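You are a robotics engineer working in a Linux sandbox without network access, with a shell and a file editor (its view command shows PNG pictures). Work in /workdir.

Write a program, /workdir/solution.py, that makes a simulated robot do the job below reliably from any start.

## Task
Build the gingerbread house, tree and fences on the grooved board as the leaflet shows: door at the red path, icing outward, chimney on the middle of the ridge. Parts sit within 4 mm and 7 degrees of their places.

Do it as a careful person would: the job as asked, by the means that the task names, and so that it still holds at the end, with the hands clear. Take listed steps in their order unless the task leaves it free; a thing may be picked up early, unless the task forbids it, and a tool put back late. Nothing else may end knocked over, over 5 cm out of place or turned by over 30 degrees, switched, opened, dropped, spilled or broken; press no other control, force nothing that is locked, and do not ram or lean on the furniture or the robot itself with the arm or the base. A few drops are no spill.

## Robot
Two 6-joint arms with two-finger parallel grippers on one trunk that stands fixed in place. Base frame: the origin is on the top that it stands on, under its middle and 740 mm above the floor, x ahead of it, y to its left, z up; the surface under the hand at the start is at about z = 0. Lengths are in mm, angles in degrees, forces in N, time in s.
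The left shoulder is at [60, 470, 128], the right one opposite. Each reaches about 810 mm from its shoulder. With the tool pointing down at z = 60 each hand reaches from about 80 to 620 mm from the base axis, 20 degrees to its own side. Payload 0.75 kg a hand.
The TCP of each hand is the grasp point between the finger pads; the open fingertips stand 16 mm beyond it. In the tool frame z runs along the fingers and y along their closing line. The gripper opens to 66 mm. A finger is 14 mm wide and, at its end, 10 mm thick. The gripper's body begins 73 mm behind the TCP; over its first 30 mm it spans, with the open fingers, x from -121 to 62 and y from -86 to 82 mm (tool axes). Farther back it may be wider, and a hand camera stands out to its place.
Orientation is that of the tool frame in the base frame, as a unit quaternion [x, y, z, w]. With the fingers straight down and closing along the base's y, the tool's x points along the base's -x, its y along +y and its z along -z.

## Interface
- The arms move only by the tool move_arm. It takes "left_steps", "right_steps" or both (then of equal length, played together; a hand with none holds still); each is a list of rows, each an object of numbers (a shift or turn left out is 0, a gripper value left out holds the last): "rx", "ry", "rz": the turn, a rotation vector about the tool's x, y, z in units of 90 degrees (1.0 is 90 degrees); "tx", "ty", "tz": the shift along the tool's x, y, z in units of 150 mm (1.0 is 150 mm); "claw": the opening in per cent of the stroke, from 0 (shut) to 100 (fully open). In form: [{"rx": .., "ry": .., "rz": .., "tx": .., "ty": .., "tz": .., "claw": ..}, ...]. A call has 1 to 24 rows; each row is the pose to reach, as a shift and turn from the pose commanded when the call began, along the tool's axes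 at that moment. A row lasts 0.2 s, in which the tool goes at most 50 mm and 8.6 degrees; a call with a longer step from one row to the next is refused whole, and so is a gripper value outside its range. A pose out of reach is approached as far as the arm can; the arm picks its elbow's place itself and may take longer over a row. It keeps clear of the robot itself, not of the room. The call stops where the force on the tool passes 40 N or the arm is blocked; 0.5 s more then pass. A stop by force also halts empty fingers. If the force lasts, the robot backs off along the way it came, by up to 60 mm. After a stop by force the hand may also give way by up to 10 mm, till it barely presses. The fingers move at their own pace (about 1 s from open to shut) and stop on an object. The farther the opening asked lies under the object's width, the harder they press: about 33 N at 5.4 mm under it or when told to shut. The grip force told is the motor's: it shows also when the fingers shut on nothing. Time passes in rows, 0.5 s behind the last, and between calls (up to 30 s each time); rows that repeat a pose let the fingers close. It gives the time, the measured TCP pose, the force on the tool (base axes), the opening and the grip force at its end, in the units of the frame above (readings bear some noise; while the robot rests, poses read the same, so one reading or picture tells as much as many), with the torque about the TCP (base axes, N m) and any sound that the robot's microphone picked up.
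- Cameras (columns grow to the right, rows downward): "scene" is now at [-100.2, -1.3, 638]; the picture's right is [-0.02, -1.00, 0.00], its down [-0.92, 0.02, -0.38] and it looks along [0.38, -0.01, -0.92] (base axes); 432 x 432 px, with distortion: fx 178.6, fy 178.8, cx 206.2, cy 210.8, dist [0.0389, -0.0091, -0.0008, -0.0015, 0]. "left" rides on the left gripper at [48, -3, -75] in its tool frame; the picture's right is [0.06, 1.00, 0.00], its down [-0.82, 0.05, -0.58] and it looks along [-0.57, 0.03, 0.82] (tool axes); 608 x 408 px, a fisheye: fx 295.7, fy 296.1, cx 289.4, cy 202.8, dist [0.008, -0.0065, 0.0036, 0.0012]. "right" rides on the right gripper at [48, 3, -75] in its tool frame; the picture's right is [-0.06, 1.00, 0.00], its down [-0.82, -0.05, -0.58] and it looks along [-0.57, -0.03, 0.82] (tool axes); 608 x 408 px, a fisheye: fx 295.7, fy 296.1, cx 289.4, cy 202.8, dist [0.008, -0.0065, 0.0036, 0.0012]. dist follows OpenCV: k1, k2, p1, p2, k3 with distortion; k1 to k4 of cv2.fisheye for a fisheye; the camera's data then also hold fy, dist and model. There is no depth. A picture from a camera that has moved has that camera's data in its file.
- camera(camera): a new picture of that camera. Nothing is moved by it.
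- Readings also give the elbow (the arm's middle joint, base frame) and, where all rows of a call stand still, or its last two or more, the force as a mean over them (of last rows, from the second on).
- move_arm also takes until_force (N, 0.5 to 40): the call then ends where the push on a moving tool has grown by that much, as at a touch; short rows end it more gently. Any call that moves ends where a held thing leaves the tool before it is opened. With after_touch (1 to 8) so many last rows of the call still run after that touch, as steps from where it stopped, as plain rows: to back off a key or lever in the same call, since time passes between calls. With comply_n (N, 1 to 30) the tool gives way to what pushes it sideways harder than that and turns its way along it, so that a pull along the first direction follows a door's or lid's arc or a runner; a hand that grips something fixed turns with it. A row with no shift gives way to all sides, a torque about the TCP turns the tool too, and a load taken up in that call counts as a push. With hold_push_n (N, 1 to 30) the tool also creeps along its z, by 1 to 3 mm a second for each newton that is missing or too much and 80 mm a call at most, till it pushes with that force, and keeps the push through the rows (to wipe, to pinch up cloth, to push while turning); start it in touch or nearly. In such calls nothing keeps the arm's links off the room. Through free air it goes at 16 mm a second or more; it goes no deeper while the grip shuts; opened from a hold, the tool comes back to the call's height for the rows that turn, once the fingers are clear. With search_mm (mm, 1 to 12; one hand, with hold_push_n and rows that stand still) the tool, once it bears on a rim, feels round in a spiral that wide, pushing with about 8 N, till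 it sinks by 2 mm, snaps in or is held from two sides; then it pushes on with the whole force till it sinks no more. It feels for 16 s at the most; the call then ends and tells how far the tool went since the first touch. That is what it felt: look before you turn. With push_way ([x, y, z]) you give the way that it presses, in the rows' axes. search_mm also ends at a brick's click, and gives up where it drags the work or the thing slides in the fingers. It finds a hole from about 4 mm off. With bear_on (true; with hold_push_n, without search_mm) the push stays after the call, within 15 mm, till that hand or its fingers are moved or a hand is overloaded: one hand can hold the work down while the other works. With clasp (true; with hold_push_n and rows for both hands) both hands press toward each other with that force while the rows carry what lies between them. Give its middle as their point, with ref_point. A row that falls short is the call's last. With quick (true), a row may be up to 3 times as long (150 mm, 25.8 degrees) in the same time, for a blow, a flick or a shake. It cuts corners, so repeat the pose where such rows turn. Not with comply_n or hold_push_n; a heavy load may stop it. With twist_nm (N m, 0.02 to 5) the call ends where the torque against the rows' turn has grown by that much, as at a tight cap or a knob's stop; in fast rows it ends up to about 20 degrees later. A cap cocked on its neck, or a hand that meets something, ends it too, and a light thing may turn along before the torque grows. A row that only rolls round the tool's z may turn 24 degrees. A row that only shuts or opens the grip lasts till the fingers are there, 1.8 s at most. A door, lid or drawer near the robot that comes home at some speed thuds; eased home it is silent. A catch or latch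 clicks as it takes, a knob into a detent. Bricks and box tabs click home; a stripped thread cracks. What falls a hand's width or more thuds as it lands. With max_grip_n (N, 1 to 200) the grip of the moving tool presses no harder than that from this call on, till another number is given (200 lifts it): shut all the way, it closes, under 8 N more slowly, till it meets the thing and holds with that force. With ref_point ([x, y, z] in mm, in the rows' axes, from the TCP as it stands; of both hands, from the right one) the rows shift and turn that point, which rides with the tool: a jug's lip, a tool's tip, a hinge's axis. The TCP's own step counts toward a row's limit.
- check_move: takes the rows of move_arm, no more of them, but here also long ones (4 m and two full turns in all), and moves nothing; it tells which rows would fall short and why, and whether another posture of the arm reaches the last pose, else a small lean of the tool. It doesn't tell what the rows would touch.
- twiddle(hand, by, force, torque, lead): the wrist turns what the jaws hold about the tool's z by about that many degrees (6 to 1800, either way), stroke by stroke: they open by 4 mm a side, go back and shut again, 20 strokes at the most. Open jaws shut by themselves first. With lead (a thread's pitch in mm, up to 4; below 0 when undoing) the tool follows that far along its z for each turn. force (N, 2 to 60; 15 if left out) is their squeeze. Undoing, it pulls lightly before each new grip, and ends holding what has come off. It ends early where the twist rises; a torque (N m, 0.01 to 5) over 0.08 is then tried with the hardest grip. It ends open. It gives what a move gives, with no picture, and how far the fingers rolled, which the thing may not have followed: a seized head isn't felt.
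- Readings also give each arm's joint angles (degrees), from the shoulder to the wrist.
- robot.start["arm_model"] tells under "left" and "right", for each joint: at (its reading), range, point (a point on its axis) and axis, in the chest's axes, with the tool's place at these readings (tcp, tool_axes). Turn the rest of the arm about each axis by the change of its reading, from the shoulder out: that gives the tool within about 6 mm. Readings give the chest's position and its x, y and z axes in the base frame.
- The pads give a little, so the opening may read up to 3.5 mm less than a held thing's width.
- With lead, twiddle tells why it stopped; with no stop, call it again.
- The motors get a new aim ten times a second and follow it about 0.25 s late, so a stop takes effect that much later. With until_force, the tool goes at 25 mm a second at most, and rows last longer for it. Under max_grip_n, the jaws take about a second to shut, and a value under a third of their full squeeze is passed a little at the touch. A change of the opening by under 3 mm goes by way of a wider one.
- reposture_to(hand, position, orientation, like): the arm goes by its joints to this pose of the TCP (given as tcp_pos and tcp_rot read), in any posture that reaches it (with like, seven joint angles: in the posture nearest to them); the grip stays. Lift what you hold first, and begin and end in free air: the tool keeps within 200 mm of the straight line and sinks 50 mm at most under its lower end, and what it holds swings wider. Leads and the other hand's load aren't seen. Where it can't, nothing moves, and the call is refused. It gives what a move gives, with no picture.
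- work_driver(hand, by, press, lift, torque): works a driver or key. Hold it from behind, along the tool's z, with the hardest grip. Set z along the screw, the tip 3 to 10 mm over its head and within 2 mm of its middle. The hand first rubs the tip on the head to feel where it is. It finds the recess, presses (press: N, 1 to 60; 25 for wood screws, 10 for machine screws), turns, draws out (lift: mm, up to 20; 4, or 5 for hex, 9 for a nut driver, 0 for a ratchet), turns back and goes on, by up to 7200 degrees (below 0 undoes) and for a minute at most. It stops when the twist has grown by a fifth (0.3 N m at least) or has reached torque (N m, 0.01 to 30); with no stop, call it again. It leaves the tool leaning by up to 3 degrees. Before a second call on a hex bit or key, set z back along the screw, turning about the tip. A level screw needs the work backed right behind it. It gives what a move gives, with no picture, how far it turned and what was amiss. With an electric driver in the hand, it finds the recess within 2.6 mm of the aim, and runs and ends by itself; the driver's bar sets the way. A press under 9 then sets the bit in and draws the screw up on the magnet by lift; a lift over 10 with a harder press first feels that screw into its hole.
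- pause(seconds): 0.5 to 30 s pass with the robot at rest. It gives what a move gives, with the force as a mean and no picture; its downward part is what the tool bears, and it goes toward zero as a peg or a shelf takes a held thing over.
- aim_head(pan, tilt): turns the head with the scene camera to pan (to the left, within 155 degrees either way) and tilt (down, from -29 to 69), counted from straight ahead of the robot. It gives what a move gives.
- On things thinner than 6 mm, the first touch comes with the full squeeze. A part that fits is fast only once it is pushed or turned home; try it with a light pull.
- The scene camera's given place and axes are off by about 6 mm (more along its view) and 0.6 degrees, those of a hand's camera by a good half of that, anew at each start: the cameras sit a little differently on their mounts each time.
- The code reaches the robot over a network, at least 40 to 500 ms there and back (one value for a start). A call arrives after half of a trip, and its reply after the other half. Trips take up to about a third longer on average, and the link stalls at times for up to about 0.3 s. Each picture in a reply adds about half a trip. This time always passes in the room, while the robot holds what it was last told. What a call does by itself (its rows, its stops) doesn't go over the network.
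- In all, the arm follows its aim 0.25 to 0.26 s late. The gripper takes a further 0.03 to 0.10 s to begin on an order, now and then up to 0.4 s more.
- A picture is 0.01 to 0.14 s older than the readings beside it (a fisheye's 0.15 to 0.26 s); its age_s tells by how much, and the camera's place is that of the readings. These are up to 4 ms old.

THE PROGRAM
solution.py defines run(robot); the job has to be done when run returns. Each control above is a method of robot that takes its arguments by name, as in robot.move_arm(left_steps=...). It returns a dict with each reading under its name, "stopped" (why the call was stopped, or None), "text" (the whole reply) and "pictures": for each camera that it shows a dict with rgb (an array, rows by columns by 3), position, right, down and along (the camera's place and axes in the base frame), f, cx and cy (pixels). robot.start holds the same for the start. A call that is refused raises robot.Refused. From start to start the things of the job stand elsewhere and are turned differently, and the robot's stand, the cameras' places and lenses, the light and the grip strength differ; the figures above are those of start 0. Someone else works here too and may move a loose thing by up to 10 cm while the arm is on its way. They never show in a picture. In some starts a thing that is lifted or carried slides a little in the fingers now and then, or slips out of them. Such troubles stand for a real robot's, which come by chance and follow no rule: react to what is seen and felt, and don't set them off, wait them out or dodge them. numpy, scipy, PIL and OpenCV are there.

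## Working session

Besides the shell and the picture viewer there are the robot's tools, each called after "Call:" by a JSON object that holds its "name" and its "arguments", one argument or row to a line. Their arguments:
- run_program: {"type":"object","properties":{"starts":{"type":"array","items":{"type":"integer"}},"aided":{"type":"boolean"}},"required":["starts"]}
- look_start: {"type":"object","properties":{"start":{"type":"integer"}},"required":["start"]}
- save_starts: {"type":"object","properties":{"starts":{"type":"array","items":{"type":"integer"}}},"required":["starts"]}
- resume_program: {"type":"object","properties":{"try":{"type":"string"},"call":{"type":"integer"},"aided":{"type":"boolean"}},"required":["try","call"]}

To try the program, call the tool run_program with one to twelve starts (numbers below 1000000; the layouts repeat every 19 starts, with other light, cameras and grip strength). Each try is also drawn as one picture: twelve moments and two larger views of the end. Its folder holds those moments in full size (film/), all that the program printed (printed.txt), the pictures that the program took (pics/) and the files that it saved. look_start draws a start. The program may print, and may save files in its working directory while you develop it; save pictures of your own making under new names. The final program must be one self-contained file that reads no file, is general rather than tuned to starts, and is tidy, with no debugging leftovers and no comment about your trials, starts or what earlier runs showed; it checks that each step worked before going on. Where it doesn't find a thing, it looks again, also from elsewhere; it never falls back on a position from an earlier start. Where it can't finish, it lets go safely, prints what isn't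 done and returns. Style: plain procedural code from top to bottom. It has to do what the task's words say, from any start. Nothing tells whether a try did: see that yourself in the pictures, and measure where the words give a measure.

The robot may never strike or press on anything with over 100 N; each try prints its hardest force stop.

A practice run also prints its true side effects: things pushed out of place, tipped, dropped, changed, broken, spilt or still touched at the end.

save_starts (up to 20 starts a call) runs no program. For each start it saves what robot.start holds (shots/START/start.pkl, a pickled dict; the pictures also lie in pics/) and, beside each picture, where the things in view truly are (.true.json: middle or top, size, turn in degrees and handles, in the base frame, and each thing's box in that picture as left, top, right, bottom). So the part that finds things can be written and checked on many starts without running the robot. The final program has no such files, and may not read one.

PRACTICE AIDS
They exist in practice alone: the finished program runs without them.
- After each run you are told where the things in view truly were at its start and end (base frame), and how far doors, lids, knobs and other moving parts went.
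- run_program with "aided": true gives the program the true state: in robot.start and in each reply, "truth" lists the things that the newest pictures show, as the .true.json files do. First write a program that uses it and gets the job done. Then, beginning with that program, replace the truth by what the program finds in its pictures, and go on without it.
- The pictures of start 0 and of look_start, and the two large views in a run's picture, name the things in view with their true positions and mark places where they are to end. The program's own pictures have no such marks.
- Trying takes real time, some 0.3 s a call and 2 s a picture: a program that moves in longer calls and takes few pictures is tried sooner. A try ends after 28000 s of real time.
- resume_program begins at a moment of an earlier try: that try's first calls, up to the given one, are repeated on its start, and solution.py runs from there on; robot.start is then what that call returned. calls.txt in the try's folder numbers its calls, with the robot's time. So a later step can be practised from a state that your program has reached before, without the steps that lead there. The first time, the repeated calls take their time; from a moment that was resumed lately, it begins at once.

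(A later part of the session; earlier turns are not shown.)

View /tmp/m.png

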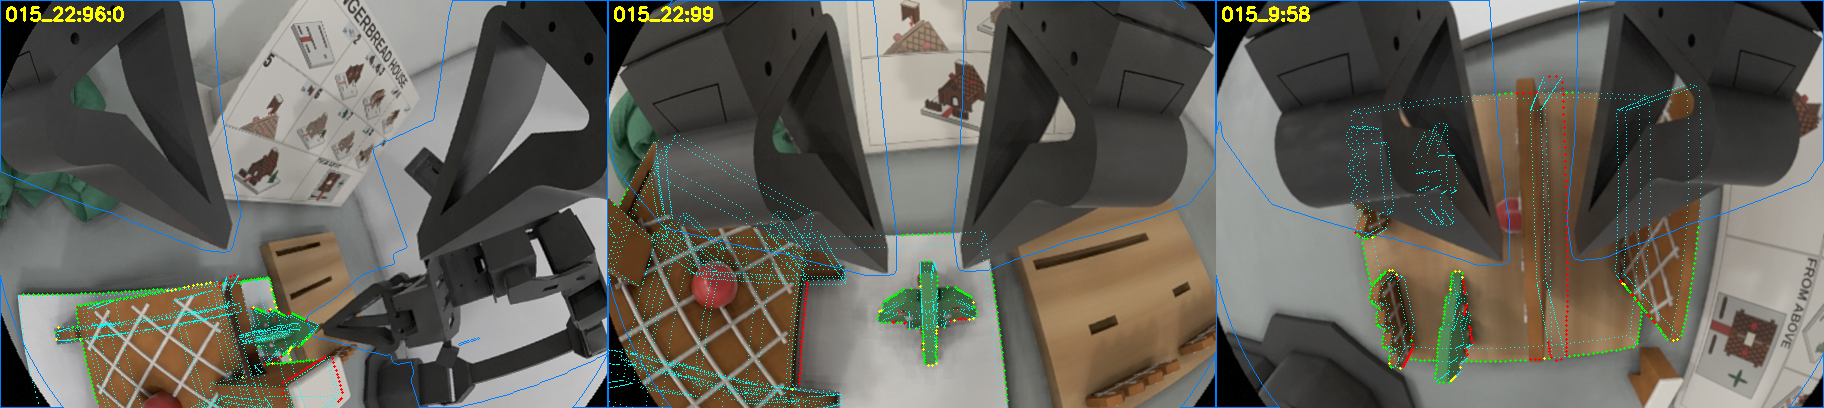

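```bash
cd /workdir && wc -l src/*.py dev/*.py && cat src/a_math.py src/b_models.py
```

```text
   112 src/a_math.py
   203 src/b_models.py
   318 src/c_vision.py
   106 src/d_arms.py
   155 src/e_motion.py
   346 src/f_planning.py
    51 src/g_kit.py
   162 src/h_looking.py
   306 src/i_job.py
    46 dev/base0.py
    59 dev/base1.py
     8 dev/ed.py
     8 dev/exp10.py
    37 dev/exp7.py
    31 dev/exp8.py
    19 dev/fake.py
    42 dev/geo.py
    81 dev/hooks.py
    30 dev/kin.py
    49 dev/lib.py
     5 dev/mont.py
    23 dev/resume.py
    10 dev/see.py
    25 dev/shape.py
  2232 total
"""Builds the gingerbread house, the tree and the fences on the grooved board.

Every thing is a small prism model whose pose is fitted to the edges in the hand cameras' pictures. The board
also serves to calibrate the soft arms. One hand carries a part while the other watches it go in.
Lengths are in mm, angles in degrees; poses are 4 x 4 matrices.
"""
import functools
import itertools

import cv2
import numpy as np
from scipy.ndimage import map_coordinates
from scipy.optimize import least_squares
from scipy.sparse.csgraph import dijkstra
from scipy.spatial.transform import Rotation


class Trouble(Exception):
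    """A step did not work."""


# ---------------------------------------------------------------- poses and cameras


def pose(p=(0, 0, 0), R=np.eye(3)):
    T = np.eye(4)
    T[:3, :3], T[:3, 3] = R, p
    return T


def twist(v):
    """The pose of a shift v[:3] and a rotation vector v[3:]."""
    return pose(v[:3], cv2.Rodrigues(np.radians(np.array(v[3:], float)))[0])


def untwist(T):
    return np.r_[T[:3, 3], Rotation.from_matrix(T[:3, :3]).as_rotvec(degrees=True)]


def shift(x=0.0, y=0.0, z=0.0):
    return pose((x, y, z))


def turn(x=0.0, y=0.0, z=0.0):
    return twist((0, 0, 0, x, y, z))


def inv(T):
    return pose(-T[:3, :3].T @ T[:3, 3], T[:3, :3].T)


def apply(T, points):
    return np.asarray(points, float) @ T[:3, :3].T + T[:3, 3]


def unit(v):
    return v / (np.linalg.norm(v, axis=-1, keepdims=True) + 1e-12)


def length(v):
    return np.linalg.norm(v, axis=-1)


def cross(a, b):
    return a[..., [1, 2, 0]] * b[..., [2, 0, 1]] - a[..., [2, 0, 1]] * b[..., [1, 2, 0]]


def gap(A, B):
    """Distance and angle between two poses."""
    v = untwist(inv(A) @ B)
    return np.linalg.norm(v[:3]), np.linalg.norm(v[3:])


def heading(T):
    return np.degrees(np.arctan2(T[1, 0], T[0, 0]))


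def frame(p, columns):
    u, _, v = np.linalg.svd(np.array(columns, float).T)
    return pose(p, u @ v)


def camera_pose(pic):
    return frame(pic["position"], (pic["right"], pic["down"], pic["along"]))


def project(pic, X):
    """Pixels of points given in the camera's frame."""
    k = pic["dist"]
    if pic["model"] == "fisheye":
        r = np.hypot(X[..., 0], X[..., 1]) + 1e-9
        t = np.minimum(np.arctan2(r, X[..., 2]), 1.5)
        s = t * (1 + t ** 2 * (k[0] + t ** 2 * (k[1] + t ** 2 * (k[2] + t ** 2 * k[3])))) / r
        x, y = X[..., 0] * s, X[..., 1] * s
    else:
        x0, y0 = (np.clip(X[..., i] / np.maximum(X[..., 2], 1), -1.6, 1.6) for i in (0, 1))
        r2 = x0 ** 2 + y0 ** 2
        s = 1 + r2 * (k[0] + r2 * (k[1] + r2 * k[4]))
        x = x0 * s + 2 * k[2] * x0 * y0 + k[3] * (r2 + 2 * x0 ** 2)
        y = y0 * s + 2 * k[3] * x0 * y0 + k[2] * (r2 + 2 * y0 ** 2)
    return np.stack([pic["f"] * x + pic["cx"], pic["fy"] * y + pic["cy"]], -1)


def pixel_rays(pic, uv):
    """Unit rays through pixels, in the camera's frame."""
    x, y, k = (uv[..., 0] - pic["cx"]) / pic["f"], (uv[..., 1] - pic["cy"]) / pic["fy"], pic["dist"]
    terms = k if pic["model"] == "fisheye" else (k[0], k[1], k[4], 0)
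    t = d = np.hypot(x, y) + 1e-9
    for _ in range(4):
        t = d / (1 + t ** 2 * (terms[0] + t ** 2 * (terms[1] + t ** 2 * (terms[2] + t ** 2 * terms[3]))))
    t = t if pic["model"] == "fisheye" else np.arctan(t)
    return np.stack([np.sin(t) * x / d, np.sin(t) * y / d, np.cos(t)], -1)
# ---------------------------------------------------------------- models
# A plate's frame has its origin in the middle of the lower edge, z up and the icing toward -y.

KINDS = ("ginger", "green", "wood", "cloth", "print", "icing", "red", "white", "groove", "chamfer", "plain")
THICK = 7.0
UPRIGHT = turn(x=90)
GROOVES = ((-40, -20, 72.7), (-40, 70, 72.7), (-100, -76, 25.7), (20, -76, 25.7), (92, 35, 12.7))
GROOVE_HALF, CHAMFER = 3.85, 2.0
SLOPE = 51.3
HALF_OUTLINES = {
    "gable": [(70.5, 0), (72, 1.5), (72, 68.7), (69, 70.7), (60.4, 63.5), (46.1, 81.3), (46.1, 41.7), (37.9, 41.7),
              (37.9, 83.5), (35.9, 85.3), (35.9, 94.1), (0, 138.9)],
    "wall": [(38.9, 0), (40.9, 2), (40.9, 28), (49.1, 28), (49.1, 2), (51.1, 0), (62.5, 0), (62.5, 55.8)],
    "roof": [(62, 0), (62, 92.8)],
    "fence": [(23.5, 0), (25, 1.5), (25, 14), (34, 14), (34, 42), (27, 48.8), (20, 42), (20, 35.8), (16, 35.8),
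              (16, 42), (9, 48.8), (2, 42), (2, 35.8)],
    "lower": [(10.5, 0), (12, 1.5), (12, 22), (32, 22), (17, 46), (26, 46), (12, 70.2), (6.1, 70.2), (4.1, 68.2),
              (4.1, 45)],
    "upper": [(4.1, 30.7), (4.1, 2), (6.1, 0), (12, 0), (12, 8), (32, 8), (17, 32), (26, 32), (12, 56.2), (18, 56.2),
              (0, 86)],
    "chimney": [(0, 22), (17.6, 0), (18, 0), (18, 50)],
}
DOOR = [(-13.5, 15.3), (13.5, 15.3)] + [(13.5 * np.cos(a), 43.5 + 13.5 * np.sin(a)) for a in np.linspace(0, np.pi, 9)]
PRINTED = [(-150, 20), (150, 20), (175, 130), (195, 265), (100, 265), (100, 290), (-200, 290), (-200, 150)]
KNOB_AT, KNOB_RADIUS, KNOB_HEIGHT = 46.5, 9.0, 18.0


def mirrored(half):
    return list(half) + [(-x, z) for x, z in half[::-1] if x]


def rectangle(x0, x1, y0, y1):
    return [(x0, y0), (x1, y0), (x1, y1), (x0, y1)]


def circle(radius, y=0.0):
    return [(radius * np.cos(a), y + radius * np.sin(a)) for a in np.arange(12) * np.pi / 6]


def prism(outline, z0, z1, colour, at=np.eye(4), hole=None, tracked=True):
    """An anticlockwise outline in the x-y plane of the frame `at`, drawn out from z0 to z1."""
    loops = [np.array(outline, float)] + ([np.array(hole, float)[::-1]] if hole else [])
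    a, b = np.vstack(loops), np.vstack([np.roll(loop, -1, 0) for loop in loops])
    return dict(loops=loops, a=a, b=b, low=np.r_[a.min(0), z0], high=np.r_[a.max(0), z1], at=at, colour=colour,
                tracked=tracked)


def edge_samples(a, b, face, side, kind, spacing):
    """Rows of point, direction, the normals of the two faces that meet there, and the kind of edge."""
    a, b = np.array(a, float), np.array(b, float)
    span, way = length(b - a) - 2, unit(b - a)
    count = max(1, int(span / spacing)) * (span > 1.5)
    return [np.r_[a + way * (1 + (i + 0.5) * span / count), way, face, side, KINDS.index(kind)] for i in range(count)]


def prism_edges(pr, spacing):
    rows, z0, z1 = [], pr["low"][2], pr["high"][2]
    for loop in pr["loops"]:
        ways = unit(np.roll(loop, -1, 0) - loop)
        normals = np.c_[ways[:, 1], -ways[:, 0], np.zeros(len(loop))]
        for i, (a, b) in enumerate(zip(loop, np.roll(loop, -1, 0))):
            rows += edge_samples((*a, z1), (*b, z1), (0, 0, 1), normals[i], pr["colour"], spacing)
            rows += edge_samples((*a, z0), (*b, z0), (0, 0, -1), normals[i], pr["colour"], spacing)
            if np.cross(normals[i - 1], normals[i])[2] > 0:
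                rows += edge_samples((*a, z0), (*a, z1), normals[i - 1], normals[i], pr["colour"], spacing)
    rows = np.array(rows)
    rows[:, :3] = apply(pr["at"], rows[:, :3])
    for i in (3, 6, 9):
        rows[:, i:i + 3] = rows[:, i:i + 3] @ pr["at"][:3, :3].T
    return rows


def inside_outline(pr, xy):
    a, b, x, y = pr["a"], pr["b"], xy[:, :1], xy[:, 1:2]
    spans = (a[:, 1] > y) != (b[:, 1] > y)
    cut = a[:, 0] + (y - a[:, 1]) * (b[:, 0] - a[:, 0]) / (b[:, 1] - a[:, 1] + 1e-12)
    return (spans & (x < cut)).sum(1) % 2 == 1


def surface_points(pr, spacing):
    rim = np.vstack([np.linspace(a, b, int(length(b - a) / spacing) + 1, endpoint=False)
                     for a, b in zip(pr["a"], pr["b"])])
    x, y, z = (np.linspace(a, b, int((b - a) / spacing / 2) + 2) for a, b in zip(pr["low"], pr["high"]))
    face = np.array(list(itertools.product(x, y)))
    layers = [(rim, level) for level in z] + [(face[inside_outline(pr, face)], level) for level in z[[0, -1]]]
    return apply(pr["at"], np.vstack([np.c_[xy, np.full(len(xy), level)] for xy, level in layers]))


def model(prisms, spacing=2.5, marks=(), paint=()):
    """A thing's prisms, the samples of its edges that are sought in pictures, and points on its surface."""
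    edges = [prism_edges(pr, spacing) for pr in prisms if pr["tracked"]] + ([np.array(marks)] if marks else [])
    points = np.vstack([surface_points(pr, 1.6 * spacing) for pr in prisms])
    return dict(prisms=prisms, paint=list(paint), edges=np.vstack(edges), points=points,
                box=np.array([points.min(0), points.max(0)]))


def plate(name, colour="ginger", hole=None, extra=()):
    slab = prism(mirrored(HALF_OUTLINES[name]), -THICK / 2, THICK / 2, colour, UPRIGHT, hole)
    return model([slab, *extra])


def board_model():
    marks, up = [], np.array([0, 0, 1.0])

    def ring(corners, z, kind):
        for a, b in zip(corners, corners[1:] + corners[:1]):
            out = unit(np.array([b[1] - a[1], a[0] - b[0], 0.0]))
            sloped = unit(up - out)
            face, side = {"red": (up, out), "chamfer": (up, sloped), "groove": (sloped, -out)}[kind]
            marks.extend(edge_samples((*a, z), (*b, z), face, side, kind, 4))

    path = rectangle(-55, -25, -99, -27)
    ring(path, 0.2, "red")
    for x, y, half in GROOVES:
        ring(rectangle(x - half, x + half, y - GROOVE_HALF, y + GROOVE_HALF), -CHAMFER, "groove")
        w, h = half + CHAMFER, GROOVE_HALF + CHAMFER
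        ring(rectangle(x - w, x + w, y - h, y + h), 0, "chamfer")
    return model([prism(rectangle(-140, 140, -100, 100), -20, 0, "white")], 4, marks, [prism(path, 0, 0.2, "red")])


def make_models():
    knob = prism(circle(KNOB_RADIUS, KNOB_AT), THICK / 2, THICK / 2 + KNOB_HEIGHT, "red", UPRIGHT, tracked=False)
    stack = prism(mirrored(HALF_OUTLINES["chimney"]), -10.5, 10.5, "ginger", UPRIGHT)
    lattice = prism(rectangle(-56, 56, 7, 84), THICK / 2, THICK / 2 + 2, "ginger", UPRIGHT, tracked=False)
    cap = prism(rectangle(-19.3, 19.3, -11.8, 11.8), 50.2, 52.8, "icing")
    return {
        "board": board_model(),
        "wall rack": model([prism(rectangle(-85, 85, -105, 105), -18, 0, "wood")], 4),
        "roof rack": model([prism(rectangle(-100, 100, -105, 105), -18, 0, "wood")], 4),
        "door gable": plate("gable", hole=DOOR), "window gable": plate("gable", hole=circle(11.5, 50)),
        "wall": plate("wall"), "roof": plate("roof", extra=[knob, lattice]), "fence": plate("fence"),
        "lower tree": plate("lower", "green"), "upper tree": plate("upper", "green"),
        "chimney": model([stack, cap], 2),
        "leaflet": model([prism([(-97, 0), (97, 0), (37, 265)], -210, 210, "plain", turn(z=90) @ UPRIGHT)], 7,
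                         paint=[prism(PRINTED, 0, 1, "print", shift(y=-97) @ turn(x=63.2))]),
        "heap": model([prism(circle(100), 0, 60, "cloth"), prism(circle(60), 60, 135, "cloth")], 9),
    }


MODELS = make_models()


def cast(pr, T, eye, rays):
    """How far each ray from `eye` goes to a prism of a thing at T (inf where it misses)."""
    back = inv(T @ pr["at"])
    o, d = apply(back, eye), rays @ back[:3, :3].T + 1e-9
    t0, t1 = (pr["low"] - o) / d, (pr["high"] - o) / d
    near, far = np.minimum(t0, t1), np.maximum(t0, t1)
    result = np.full(len(rays), np.inf)
    m = np.flatnonzero(np.maximum(near.max(1), 0) < far.min(1))
    if len(m):
        d, enter, leave = d[m], near[m, 2], far[m, 2]
        on_cap = inside_outline(pr, o[:2] + d[:, :2] * enter[:, None]) & (enter > 0)
        e, w = pr["b"] - pr["a"], pr["a"] - o[:2]
        det = d[:, :1] * e[:, 1] - d[:, 1:2] * e[:, 0] + 1e-12
        t = (w[:, 0] * e[:, 1] - w[:, 1] * e[:, 0]) / det
        s = (w[:, 0] * d[:, 1:2] - w[:, 1] * d[:, :1]) / det
        t[(s < 0) | (s > 1) | (t < np.maximum(enter, 0)[:, None]) | (t > leave[:, None])] = np.inf
        result[m] = np.where(on_cap, enter, t.min(1))
    return result


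def first_hits(things, eye, rays, painted=False):
    """Depth and colour index of what each ray meets first, among (model, pose) pairs."""
    depth, colour = np.full(len(rays), np.inf), np.full(len(rays), -1)
    for shape, T in things:
        for pr in shape["prisms"] + shape["paint"] * painted:
            t = cast(pr, T, eye, rays)
            colour[t < depth] = KINDS.index(pr["colour"])
            depth = np.minimum(depth, t)
    return depth, colour


# A finger's half width and thickness along the tool's z, and the boxes of the hand's body, in the tool's frame.
FINGER_Z = np.array([-73, -62, -50, -40, -30, -20, -10, 0, 8, 16.0])
FINGER_WIDE = np.array([20, 27, 28, 24, 20.3, 16.5, 13.8, 11, 8.8, 6.5])
FINGER_THICK = np.array([27, 27, 27, 26, 23.5, 20, 16, 12, 10, 8.0])
BODY = np.array([((-22, -86, -103), (22, 86, -73)), ((-36, -38, -215), (34, 38, -78)),
                 ((-121, -23, -147), (-36, 23, -87)), ((34, -12, -90), (62, 12, -61))], float)


def corners(box):
    return np.array(list(itertools.product(*np.transpose(box))))


def finger_boxes(opening):
    """Both fingers as stacks of eight-cornered slices, in the tool's frame."""
    return [np.array([(sx * FINGER_WIDE[k], side * (opening / 2 + out * FINGER_THICK[k]), FINGER_Z[k])
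                      for k in (i, i + 1) for sx in (-1, 1) for out in (0, 1)])
            for side in (-1, 1) for i in range(len(FINGER_Z) - 1)]


def box_distance(box, P):
    return length(np.maximum(np.maximum(box[0] - P, P - box[1]), 0))


def hand_distance(P, opening):
    """How far points, given in the tool's frame, lie from the fingers and the body of the hand."""
    x, y, z = abs(P[:, 0]), abs(P[:, 1]) - opening / 2, P[:, 2]
    outside = np.c_[0.95 * (x - np.interp(z, FINGER_Z, FINGER_WIDE)),
                    np.maximum(-y, 0.95 * (y - np.interp(z, FINGER_Z, FINGER_THICK))),
                    np.maximum(z - FINGER_Z[-1], FINGER_Z[0] - z)]
    return np.min([length(np.maximum(outside, 0))] + [box_distance(box, P) for box in BODY], 0)
```

```bash
cd /workdir && cat src/c_vision.py src/d_arms.py
```

```text
# ---------------------------------------------------------------- fitting models to pictures

FAR = 1e4
FAINT = (KINDS.index("chamfer"), KINDS.index("icing"))  # edges that need not show


def ramp(x, low, high):
    return np.clip((x - low) / (high - low), 0, 1)


def colour_ratios(rgb):
    logs = np.log(cv2.GaussianBlur(rgb, (0, 0), 0.6) + 6)
    return logs[..., 0] - logs[..., 1], logs[..., 1] - logs[..., 2]


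def colour_cast(pic):
    """The tint of a camera, taken from the bright and nearly grey pixels."""
    rgb = pic["rgb"].astype(np.float32)
    a, b = colour_ratios(rgb)
    grey = (rgb.mean(2) > np.percentile(rgb.mean(2), 75)) & (abs(a) < 0.25) & (abs(b) < 0.25)
    return np.median(a[grey]), np.median(b[grey])


def lens_range(pic):
    """How far each pixel sees: nowhere in the dark corners of a fisheye's picture."""
    v, u = np.ogrid[:len(pic["rgb"]), :len(pic["rgb"][0])]
    dark = (np.hypot(u - pic["cx"], v - pic["cy"]) > 1.1 * pic["f"]) & (pic["model"] == "fisheye")
    return np.where(dark, 0, FAR).astype(np.float32)


def make_view(pic, tint):
    """A picture with, for each colour of the models, a map of how well each pixel fits it."""
    rgb = pic["rgb"].astype(np.float32)
    a, b = colour_ratios(rgb)
    a, b = a - tint[0], b - tint[1]
    value = rgb.mean(2)
    warm, off = 0.64 * a + 0.77 * b, 0.77 * a - 0.64 * b
    brown = ramp(-abs(off + 0.03), -0.28, -0.18) * ramp(value, 14, 22)
    grey = ramp(-np.hypot(a, b), -0.26, -0.16)
    maps = dict(ginger=brown * ramp(warm, 0.55, 0.67), wood=brown * ramp(warm, 0.24, 0.38) * ramp(-warm, -0.67, -0.55),
                green=ramp(-a, 0.25, 0.42) * ramp(b + 0.45 * a, 0.07, 0.16) * ramp(value, 14, 22),
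                red=ramp(off, 0.28, 0.45) * ramp(a, 0.4, 0.55), grey=grey, light=np.log(value + 6))
    return dict(pic=pic, rgb=rgb, maps=maps, range=lens_range(pic))


def hide_boxes(view, boxes, to_camera, margin):
    """Cuts the pixels' range short where parts of an arm stand in the way."""
    cover = np.full_like(view["range"], FAR)
    clouds = [apply(to_camera, ((box[:, None] + box[None]) / 2).reshape(-1, 3)) for box in boxes]
    for X in sorted(clouds, key=lambda X: -length(X).min()):
        if X[:, 2].max() > 0:
            outline = cv2.convexHull(project(view["pic"], X[X[:, 2] > 0]).round().astype(np.int32))
            cv2.fillConvexPoly(cover, outline, max(length(X).min() - 6, 0))
    brush = cv2.getStructuringElement(cv2.MORPH_ELLIPSE, (2 * margin + 1,) * 2)
    view["range"] = np.minimum(view["range"], cv2.erode(cover, brush))


def in_sight(view, uv, distance, border=6):
    rows, columns = view["range"].shape
    u, v = uv[..., 0].round().astype(int), uv[..., 1].round().astype(int)
    within = (u >= border) & (u < columns - border) & (v >= border) & (v < rows - border)
    return within & (view["range"][v.clip(0, rows - 1), u.clip(0, columns - 1)] > distance)


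def lookup(image, uv):
    return cv2.remap(image, uv[..., 0].astype(np.float32), uv[..., 1].astype(np.float32), cv2.INTER_LINEAR,
                     borderMode=cv2.BORDER_REPLICATE)


def visible_edges(view, camera, shape, T, things):
    """The edge samples of one thing that should show in a view, with their pixels and outward normals."""
    pic, edges, to_camera = view["pic"], shape["edges"], inv(camera) @ T
    sight = unit(inv(to_camera)[:3, 3] - edges[:, :3])
    face, side, kind = (sight * edges[:, 6:9]).sum(1), (sight * edges[:, 9:12]).sum(1), edges[:, 12].astype(int)
    flat = kind >= KINDS.index("red")
    top_rim = (kind == KINDS.index("white")) & (edges[:, 8] > 0.9) & ((side < 0) | (side > 0.2))
    marks = flat & (kind != KINDS.index("white"))
    chosen = np.where(flat, (face > 0.15) & (top_rim | marks), face * side < 0)
    edges, kind, flat = edges[chosen], kind[chosen], flat[chosen]
    X = apply(to_camera, edges[:, :3])
    uv = project(pic, X)
    way = project(pic, apply(to_camera, edges[:, :3] + edges[:, 3:6])) - uv
    normal = unit(way[:, ::-1] * (1, -1))
    outward = edges[:, 9:12] + edges[:, 6:9] * ~flat[:, None]
    outward[flat, 2] = 0
    normal *= np.sign(((project(pic, apply(to_camera, edges[:, :3] + 0.2 * outward)) - uv) * normal).sum(1))[:, None]
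    ok = (X[:, 2] > 10) & in_sight(view, uv, length(X)) & (length(way) * length(X) > 90)
    edges, kind, flat, X, uv, normal = (v[ok] for v in (edges, kind, flat, X, uv, normal))
    probes = np.vstack([pixel_rays(pic, uv + normal * s) for s in (-2.5, -0.7, 1, 3.5)]) @ camera[:3, :3].T
    depth, colour = (v.reshape(4, -1) for v in first_hits(things, camera[:3, 3], probes))
    distance = length(X)
    bare = (colour[:2] == KINDS.index("white")).all(0) & np.isin(colour[2:], (-1, KINDS.index("white"))).all(0)
    alone = (colour[:2] == kind).all(0) & (colour[2:] != kind).all(0) & (depth[1:] > distance - 6).all(0)
    ok = np.where(flat, bare | ((kind == KINDS.index("white")) & (colour[:2] == kind).all(0)
                                & (depth[2:] > distance).all(0)), alone)
    return dict(P=edges[ok, :3], kind=kind[ok], uv=uv[ok], normal=normal[ok], distance=distance[ok])


def find_edges(view, seen, reach):
    """Searches along each sample's normal; gives the offsets in pixels, NaN where no such edge is near."""
    steps = np.arange(-reach - 3, reach + 3.1, 0.5)
    uv = seen["uv"][:, None] + seen["normal"][:, None] * steps[:, None]
    maps, kind = view["maps"], seen["kind"]
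    score = np.zeros((len(uv), len(steps) - 12))
    for k in np.unique(kind):
        m, name = kind == k, KINDS[k]
        if name in maps:
            fit = lookup(maps[name], uv[m])
            score[m] = (fit[:, 1:-11] + fit[:, 4:-8] - fit[:, 8:-4] - fit[:, 11:-1]) / 2
        else:
            light, grey = lookup(maps["light"], uv[m]), lookup(maps["grey"], uv[m])
            drop = light[:, 4:-8] - light[:, 8:-4]
            if name in ("white", "icing"):
                score[m] = np.minimum(drop, 0.5) * 5 * grey[:, 1:-11] * ramp(light[:, 2:-10], 4.3, 4.6)
            elif name == "groove" or reach < 2:
                score[m] = drop * 3 * grey[:, 1:-11] * grey[:, 11:-1]
    clear = in_sight(view, uv, seen["distance"][:, None], 2)
    score *= clear[:, 1:-11] & clear[:, 11:-1]
    best = (score * (1 - 0.4 * (steps[6:-6] / reach) ** 2)).argmax(1)
    found = score[np.arange(len(uv)), best] > 0.45
    fine = np.arange(-2.5, 2.6, 0.25)
    uv = seen["uv"][:, None] + seen["normal"][:, None] * (steps[best + 6][:, None] + fine)[..., None]
    colours = np.stack([map_coordinates(view["rgb"][..., c], [uv[..., 1], uv[..., 0]], order=1) for c in range(3)], -1)
    contrast = colours[:, 0] - colours[:, -1]
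    profile = (colours * unit(contrast)[:, None]).sum(2)
    slope = profile[:, :-4] - profile[:, 4:]
    weight = np.maximum(slope - 0.6 * slope.max(1, keepdims=True), 0)
    offset = steps[best + 6] + (weight * fine[2:-2]).sum(1) / (weight.sum(1) + 1e-9)
    found &= (np.linalg.norm(contrast, axis=1) > 10) & (abs(offset) < reach + 0.3)
    return np.where(found, offset, np.nan)


def node(T, parent=None, shape=None, sigma=None):
    """A pose relative to its parent; sigma tells how far it may be off along and about its own axes."""
    return dict(T=T, parent=parent, shape=shape, sigma=sigma)


def placed_at(nodes, name):
    n = nodes[name]
    return n["T"] if n["parent"] is None else placed_at(nodes, n["parent"]) @ n["T"]


def lineage(nodes, name):
    return [] if name is None else [name] + lineage(nodes, nodes[name]["parent"])


def solids(nodes):
    return [(n["shape"], placed_at(nodes, name)) for name, n in nodes.items() if n["shape"]]


def link_slopes(nodes, free, points, ways, name, other):
    """How far points of one node move along `ways`, against another node, when the free poses change."""
    J = np.zeros((len(points), 6 * len(free)))
    for sign, start in ((1, name), (-1, other)):
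        for link in set(lineage(nodes, start)) & set(free):
            T, i = placed_at(nodes, link), 6 * free.index(link)
            J[:, i:i + 6] += sign * np.c_[ways @ T[:3, :3], np.radians(cross(points - T[:3, 3], ways) @ T[:3, :3])]
    return J


def edge_slopes(nodes, free, view, camera, name, seen):
    """Pixels of edge samples, and how far they move along their normals when the free poses change."""
    C, points = placed_at(nodes, camera), apply(placed_at(nodes, name), seen["P"])
    X = apply(inv(C), points)
    uv = project(view["pic"], X)
    ways = np.stack([((project(view["pic"], X + 0.05 * e) - uv) * seen["normal"]).sum(1) for e in np.eye(3)], 1)
    return uv, link_slopes(nodes, free, points, ways @ C[:3, :3].T / 0.05, name, camera)


def loose_links(nodes, names):
    """The nodes that may move under the named ones, and the weights of their present poses."""
    free = sorted({link for name in names for link in lineage(nodes, name) if nodes[link]["sigma"] is not None})
    return free, np.concatenate([1 / np.array(nodes[name]["sigma"], float) ** 2 for name in free])


def fit(given, views, tracked, reaches=(8, 4, 2, 1.5)):
    """A copy of the nodes, moved till the tracked things' edges lie on those in the views ({camera node: view}).

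    Each tracked node is also told how many of its samples should show and how many do.
    """
    nodes = {name: dict(n) for name, n in given.items()}
    free, stiffness = loose_links(nodes, [*tracked, *views])
    for reach in reaches:
        things, matches = solids(nodes), []
        for name in tracked:
            nodes[name].update(shown=0, matched=0)
            for camera, view in views.items():
                seen = visible_edges(view, placed_at(nodes, camera), nodes[name]["shape"], placed_at(nodes, name), things)
                if len(seen["P"]):
                    offset = find_edges(view, seen, reach)
                    nodes[name]["shown"] += (~np.isin(seen["kind"], FAINT)).sum()
                    seen["target"] = seen["uv"] + seen["normal"] * offset[:, None]
                    seen = {key: value[np.isfinite(offset)] for key, value in seen.items()}
                    matches.append((view, camera, name, seen))
        for scale in np.geomspace(reach, max(0.5, reach / 5), 4):
            data = np.zeros((len(stiffness),) * 2)
            pull = -stiffness * np.concatenate([untwist(inv(given[name]["T"]) @ nodes[name]["T"]) for name in free])
            for view, camera, name, seen in matches:
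                uv, J = edge_slopes(nodes, free, view, camera, name, seen)
                seen["miss"] = ((seen["target"] - uv) * seen["normal"]).sum(1)
                weight = 1 / (1 + (seen["miss"] / scale) ** 2) ** 2 / max(1, scale) ** 2
                data += (J * weight[:, None]).T @ J
                pull += J.T @ (weight * seen["miss"])
            for name, step in zip(free, np.linalg.solve(data + np.diag(stiffness), pull).reshape(-1, 6)):
                nodes[name]["T"] = nodes[name]["T"] @ twist(step)
    for _, _, name, seen in matches:
        nodes[name]["matched"] += ((abs(seen["miss"]) < 1) & (seen["kind"] != KINDS.index("chamfer"))).sum()
    for i, name in enumerate(free):
        nodes[name]["information"] = data[6 * i:6 * i + 6, 6 * i:6 * i + 6]
    return nodes


def foreseen_error(nodes, view, camera, tracked, other):
    """By how many mm the first tracked thing's place against another node would be in doubt after such a view."""
    free, stiffness = loose_links(nodes, [*tracked, camera])
    data, things, count = np.diag(stiffness), solids(nodes), []
    for name in tracked:
        seen = visible_edges(view, placed_at(nodes, camera), nodes[name]["shape"], placed_at(nodes, name), things)
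        J = edge_slopes(nodes, free, view, camera, name, seen)[1]
        data += J.T @ J
        count.append(len(J))
    points = np.repeat(apply(placed_at(nodes, tracked[0]), corners(nodes[tracked[0]]["shape"]["box"])), 3, 0)
    J = link_slopes(nodes, free, points, np.tile(np.eye(3), (8, 1)), tracked[0], other)
    return np.sqrt(np.trace(J @ np.linalg.solve(data, J.T)) / 8) + 15 / (count[0] + 1)


def support(n):
    """The share of a fitted thing's edge samples that were found in the pictures."""
    return n["matched"] / max(n["shown"], 20)


# ---------------------------------------------------------------- searching for things by their colours

TABLE = np.array([(40, -600, -1), (720, 600, 300)], float)


def table_points(eye, rays, z=0.0):
    return eye + rays * ((z - eye[2]) / np.minimum(rays[:, 2], -1e-3))[:, None]


def printed_map(view, taken):
    """Where dark specks lie close together, away from what is known."""
    light, brush = view["maps"]["light"], np.ones((15, 15))
    ink = (cv2.morphologyEx(light, cv2.MORPH_CLOSE, brush) - light > 0.25) & (cv2.dilate(taken, np.ones((9, 9))) == 0)
    return cv2.morphologyEx(cv2.morphologyEx(ink * 1.0, cv2.MORPH_CLOSE, brush), cv2.MORPH_OPEN, brush)


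def colour_evidence(view, camera, things, kind, height):
    """For each pixel: its ray, how well it fits each colour, and the depth and fit of what is known to be there."""
    eye, size, fits = camera[:3, 3], view["range"].shape, {k: image.ravel() for k, image in view["maps"].items()}
    uv = np.stack(np.meshgrid(*map(np.arange, size[::-1])), -1).reshape(-1, 2)
    rays = pixel_rays(view["pic"], uv) @ camera[:3, :3].T
    depth, colour = first_hits(things, eye, rays, True)
    usable = (box_distance(TABLE, table_points(eye, rays, 2 * height)) == 0) | (colour >= 0)
    usable &= (view["range"].ravel() == FAR) & (fits["light"] > 3)
    grey, bright = fits["grey"], ramp(fits["light"] - np.percentile(fits["light"][usable & (colour < 0)], 40), 0.15, 0.3)
    fits.update(cloth=(1 - grey) * (1 - np.max([fits[k] for k in ("ginger", "green", "wood", "red")], 0)),
                ginger=np.maximum(fits["ginger"], 0.6 * fits["wood"]), wood=np.maximum(fits["wood"], 0.7 * fits["ginger"]),
                white=grey * bright, icing=grey * bright, plain=grey * (1 - bright) + 0.2 * (1 - grey))
    if kind == "print":
        printed = printed_map(view, ((view["range"] < FAR) | (colour >= 0).reshape(size)).astype(np.uint8)).ravel()
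        fits.update({"print": printed, "plain": 0.8 * (1 - printed)})
    fits = np.array([fits.get(k, fits["plain"]) for k in KINDS]) * usable
    return dict(uv=uv, rays=rays, eye=eye, fits=fits, depth=depth, known=fits[colour, np.arange(len(uv))])


def blobs(view, evidence, kind, height):
    """Middles, at that height, and areas of the patches of a colour that no known thing explains; largest first."""
    mask = evidence["fits"][KINDS.index(kind)] - evidence["known"] > 0.45
    mask = cv2.morphologyEx(mask.reshape(view["range"].shape).astype(np.uint8), cv2.MORPH_OPEN, np.ones((2, 2)))
    count, labels = cv2.connectedComponents(cv2.dilate(mask, np.ones((5, 5))))
    labels, places = (labels * mask).ravel(), table_points(evidence["eye"], evidence["rays"], height)
    area = (length(places - evidence["eye"]) / view["pic"]["f"]) ** 2
    if view["pic"]["model"] != "fisheye":
        area *= np.cos(np.arctan(length(evidence["uv"] - (view["pic"]["cx"], view["pic"]["cy"])) / view["pic"]["f"])) ** 3
    sizes = np.bincount(labels, area, count)
    return [(np.average(places[labels == i], 0, area[labels == i]), sizes[i]) for i in np.argsort(-sizes) if i]


def hunt(view, camera, pieces, stances, kind, known):
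    """Likely poses of a group of (model, pose) pieces on the table, best first, by drawing it over the picture.

    Tried are all turns of each stance, about each unexplained patch of the group's colour `kind`.
    """
    points = np.vstack([apply(T @ pr["at"], corners((pr["low"], pr["high"]))) for shape, T in pieces
                        for pr in shape["prisms"] + shape["paint"] if pr["colour"] == kind])
    middle = (points.min(0) + points.max(0)) / 2
    radius = max(length(apply(T, shape["points"]) - middle).max() for shape, T in pieces)
    least = 0.03 * np.prod(np.sort(np.ptp(points, axis=0))[1:])
    height, eye, found = apply(stances[0], middle)[2], camera[:3, 3], []
    evidence = colour_evidence(view, camera, known, kind, height)
    for place, area in blobs(view, evidence, kind, height)[:4]:
        near = np.flatnonzero(length(cross(evidence["rays"], place - eye)) < 1.25 * radius + 15)
        near = near[(evidence["uv"][near] % max(1, int((len(near) / 1800) ** 0.5)) == 0).all(1)]

        def pose_of(stance, guess):
            return shift(*guess[:2]) @ turn(z=guess[2]) @ shift(*-apply(stance, middle)[:2]) @ stance

        def gain(stance, guess):
            T = pose_of(stance, guess)
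            depth, colour = first_hits([(shape, T @ at) for shape, at in pieces], eye, evidence["rays"][near], True)
            front = depth < evidence["depth"][near]
            weights = np.where(np.isin(colour, (KINDS.index("red"), KINDS.index("green"))), 3, 1) * front
            return (weights * (evidence["fits"][colour, near] - evidence["known"][near])).mean()

        for stance in stances if area > least else ():
            guesses = [np.r_[place[:2], angle] for angle in range(0, 360, 15)]
            for guess in sorted(guesses, key=lambda g: -gain(stance, g))[:3]:
                best, step = gain(stance, guess), np.array([radius / 5, radius / 5, 8])
                while step[2] > 0.9:
                    tries = guess + np.vstack([np.diag(step), -np.diag(step)])
                    gains = [gain(stance, g) for g in tries]
                    if max(gains) > best:
                        best, guess = max(gains), tries[np.argmax(gains)]
                    else:
                        step /= 2
                found.append((best, pose_of(stance, guess)))
    return sorted(found, key=lambda pair: -pair[0])
# ---------------------------------------------------------------- arms: kinematics and calibration

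HANDS = ("left", "right")
JOINTS = [0, 1, 3, 4, 5, 6]
UPPER_ARM, FOREARM, HAND_LENGTH = np.array([59.55, 0, 300]), 300.0, 199.8
JOINT_RANGE = np.array([(-45, -45, 17, -125, 12, -171), (120, 67, 155, 125, 121, 171)], float)
DOWN = turn(y=180)
# How far the readings may be off: joint zeros, joints' give per N m of weight, the camera's mount.
ERROR_SIGMA = np.array([1.5] * 6 + [0.02, 0.1, 0.2, 1.0, 1.0, 0.02] + [2.5] * 3 + [0.4] * 3)
ARMS = {}


def chain(arm, q):
    """The tool's pose at joint angles q, and a point on each joint's axis and its direction."""
    R, p, points, axes = np.eye(3), arm["shoulder"], [], []
    links = ((0, 0, 0), UPPER_ARM, (0, 0, FOREARM * 2 / 3), (0, 0, FOREARM / 3), (0, 0, 100), (0, 0, HAND_LENGTH - 100))
    for axis, angle, link in zip(arm["axes"], np.radians(q), links):
        points.append(p)
        axes.append(R @ axis)
        R = R @ cv2.Rodrigues(axis * angle)[0]
        p = p + R @ link
    return pose(p, R), np.array(points), np.array(axes)


def solve(arm, T):
    """The joint angles for a tool pose, or for many; a pose out of reach gives an elbow out of range."""
    T, upper, offset = np.asarray(T), np.linalg.norm(UPPER_ARM), np.arctan2(UPPER_ARM[0], UPPER_ARM[2])
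    x, y, z = (T[..., :3, 3] - HAND_LENGTH * T[..., :3, 2] - arm["shoulder"]).T
    cosine = (x * x + y * y + z * z - upper ** 2 - FOREARM ** 2) / (2 * upper * FOREARM)
    fold = np.where(cosine < 1, np.arccos(cosine.clip(-1, 1)), -1)
    swing = np.arctan2(y, x)
    lean = np.arctan2(np.hypot(x, y), z) - np.arctan2(FOREARM * np.sin(fold), upper + FOREARM * np.cos(fold))
    M = Rotation.from_euler("ZY", np.stack([swing, lean + fold], -1)).inv().as_matrix() @ T[..., :3, :3]
    wrist = (np.arctan2(M[..., 1, 2], M[..., 0, 2]), np.arccos(M[..., 2, 2].clip(-1, 1)),
             np.arctan2(M[..., 2, 1], -M[..., 2, 0]))
    return np.degrees(np.stack([swing, lean - offset, fold + offset, *wrist], -1)) * arm["axes"].sum(1)


def jacobian(T, points, axes):
    return np.r_[np.radians(cross(axes, T[:3, 3] - points)).T, axes.T]


def weight_torques(arm, q):
    T, points, axes = chain(arm, q)
    middles = np.vstack([(points[1:5] + points[2:6]) / 2, apply(T, (-10, 0, -100))])
    weights = np.outer((0.8, 0.8, 0.4, 0.3, 0.7), (0, 0, -0.00981))
    return np.array([axes[i] @ cross(middles[max(i - 1, 0):] - points[i], weights[max(i - 1, 0):]).sum(0)
                     for i in range(6)])


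def bend(arm, q):
    """By how much the joints truly stand off their readings."""
    return arm["errors"][:6] + arm["errors"][6:12] * weight_torques(arm, q)


def true_tool(arm, q=None):
    q = arm["q"] if q is None else q
    return chain(arm, q + bend(arm, q))[0]


def joints_for(arm, T):
    """The readings at which the tool truly is at T."""
    q = solve(arm, T)
    return q - bend(arm, q - bend(arm, q))


def camera_mount(arm):
    return arm["mount"] @ twist(arm["errors"][12:])


def read_joints(arm, reply):
    """The joint readings, refined by the finer reading of the tool's position."""
    q = np.array(reply[arm["hand"] + "_joint angles"], float)[JOINTS]
    T, points, axes = chain(arm, q)
    J = jacobian(T, points, axes)[:3]
    return q + J.T @ np.linalg.solve(J @ J.T + 9 * np.eye(3), reply[arm["hand"] + "_tcp_pos"] - T[:3, 3])


def leeway(q):
    """By how many degrees joint angles lie within their ranges; the stretched elbow counts less."""
    return np.minimum((q - JOINT_RANGE[0]) * (1, 1, 0.4, 1, 0.5, 1), JOINT_RANGE[1] - q).min(-1)


def make_arm(robot, hand):
    start, side = robot.start, 1 if hand == "left" else -1
    given, chest = start["arm_model"][hand], frame(start["chest position"], start["chest axes"])
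    roll, pitch = (0, 0, -side), (0, 1, 0)
    return dict(robot=robot, hand=hand, side=side, other=HANDS[hand == "left"], errors=np.zeros(18), sightings=[],
                shoulder=apply(chest, given["point"][1]), axes=np.array([roll, pitch, pitch, roll, pitch, roll], float),
                mount=inv(chest @ frame(given["tcp"], given["tool_axes"])) @ camera_pose(start["pictures"][hand]),
                tint=colour_cast(start["pictures"][hand]), lens=start["pictures"][hand])


def adjust(arms, board):
    """Fits the arms' errors and the board's place to all sightings; gives the board's pose and the misfit."""
    def misses(x):
        T, rows = board @ twist((x[0], x[1], 0, 0, 0, x[2])), [x[:3] / 50]
        for arm, errors in zip(arms, x[3:].reshape(-1, 18)):
            arm["errors"] = errors
            rows.append(errors / ERROR_SIGMA)
            rows += [weight @ untwist(inv(true_tool(arm, q) @ camera_mount(arm) @ seen) @ T)
                     for q, seen, weight in arm["sightings"]]
        return np.concatenate(rows)

    x = least_squares(misses, np.concatenate([np.zeros(3)] + [arm["errors"] for arm in arms]), ftol=1e-3).x
    return board @ twist((x[0], x[1], 0, 0, 0, x[2])), np.sqrt(np.mean(misses(x) ** 2))
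```

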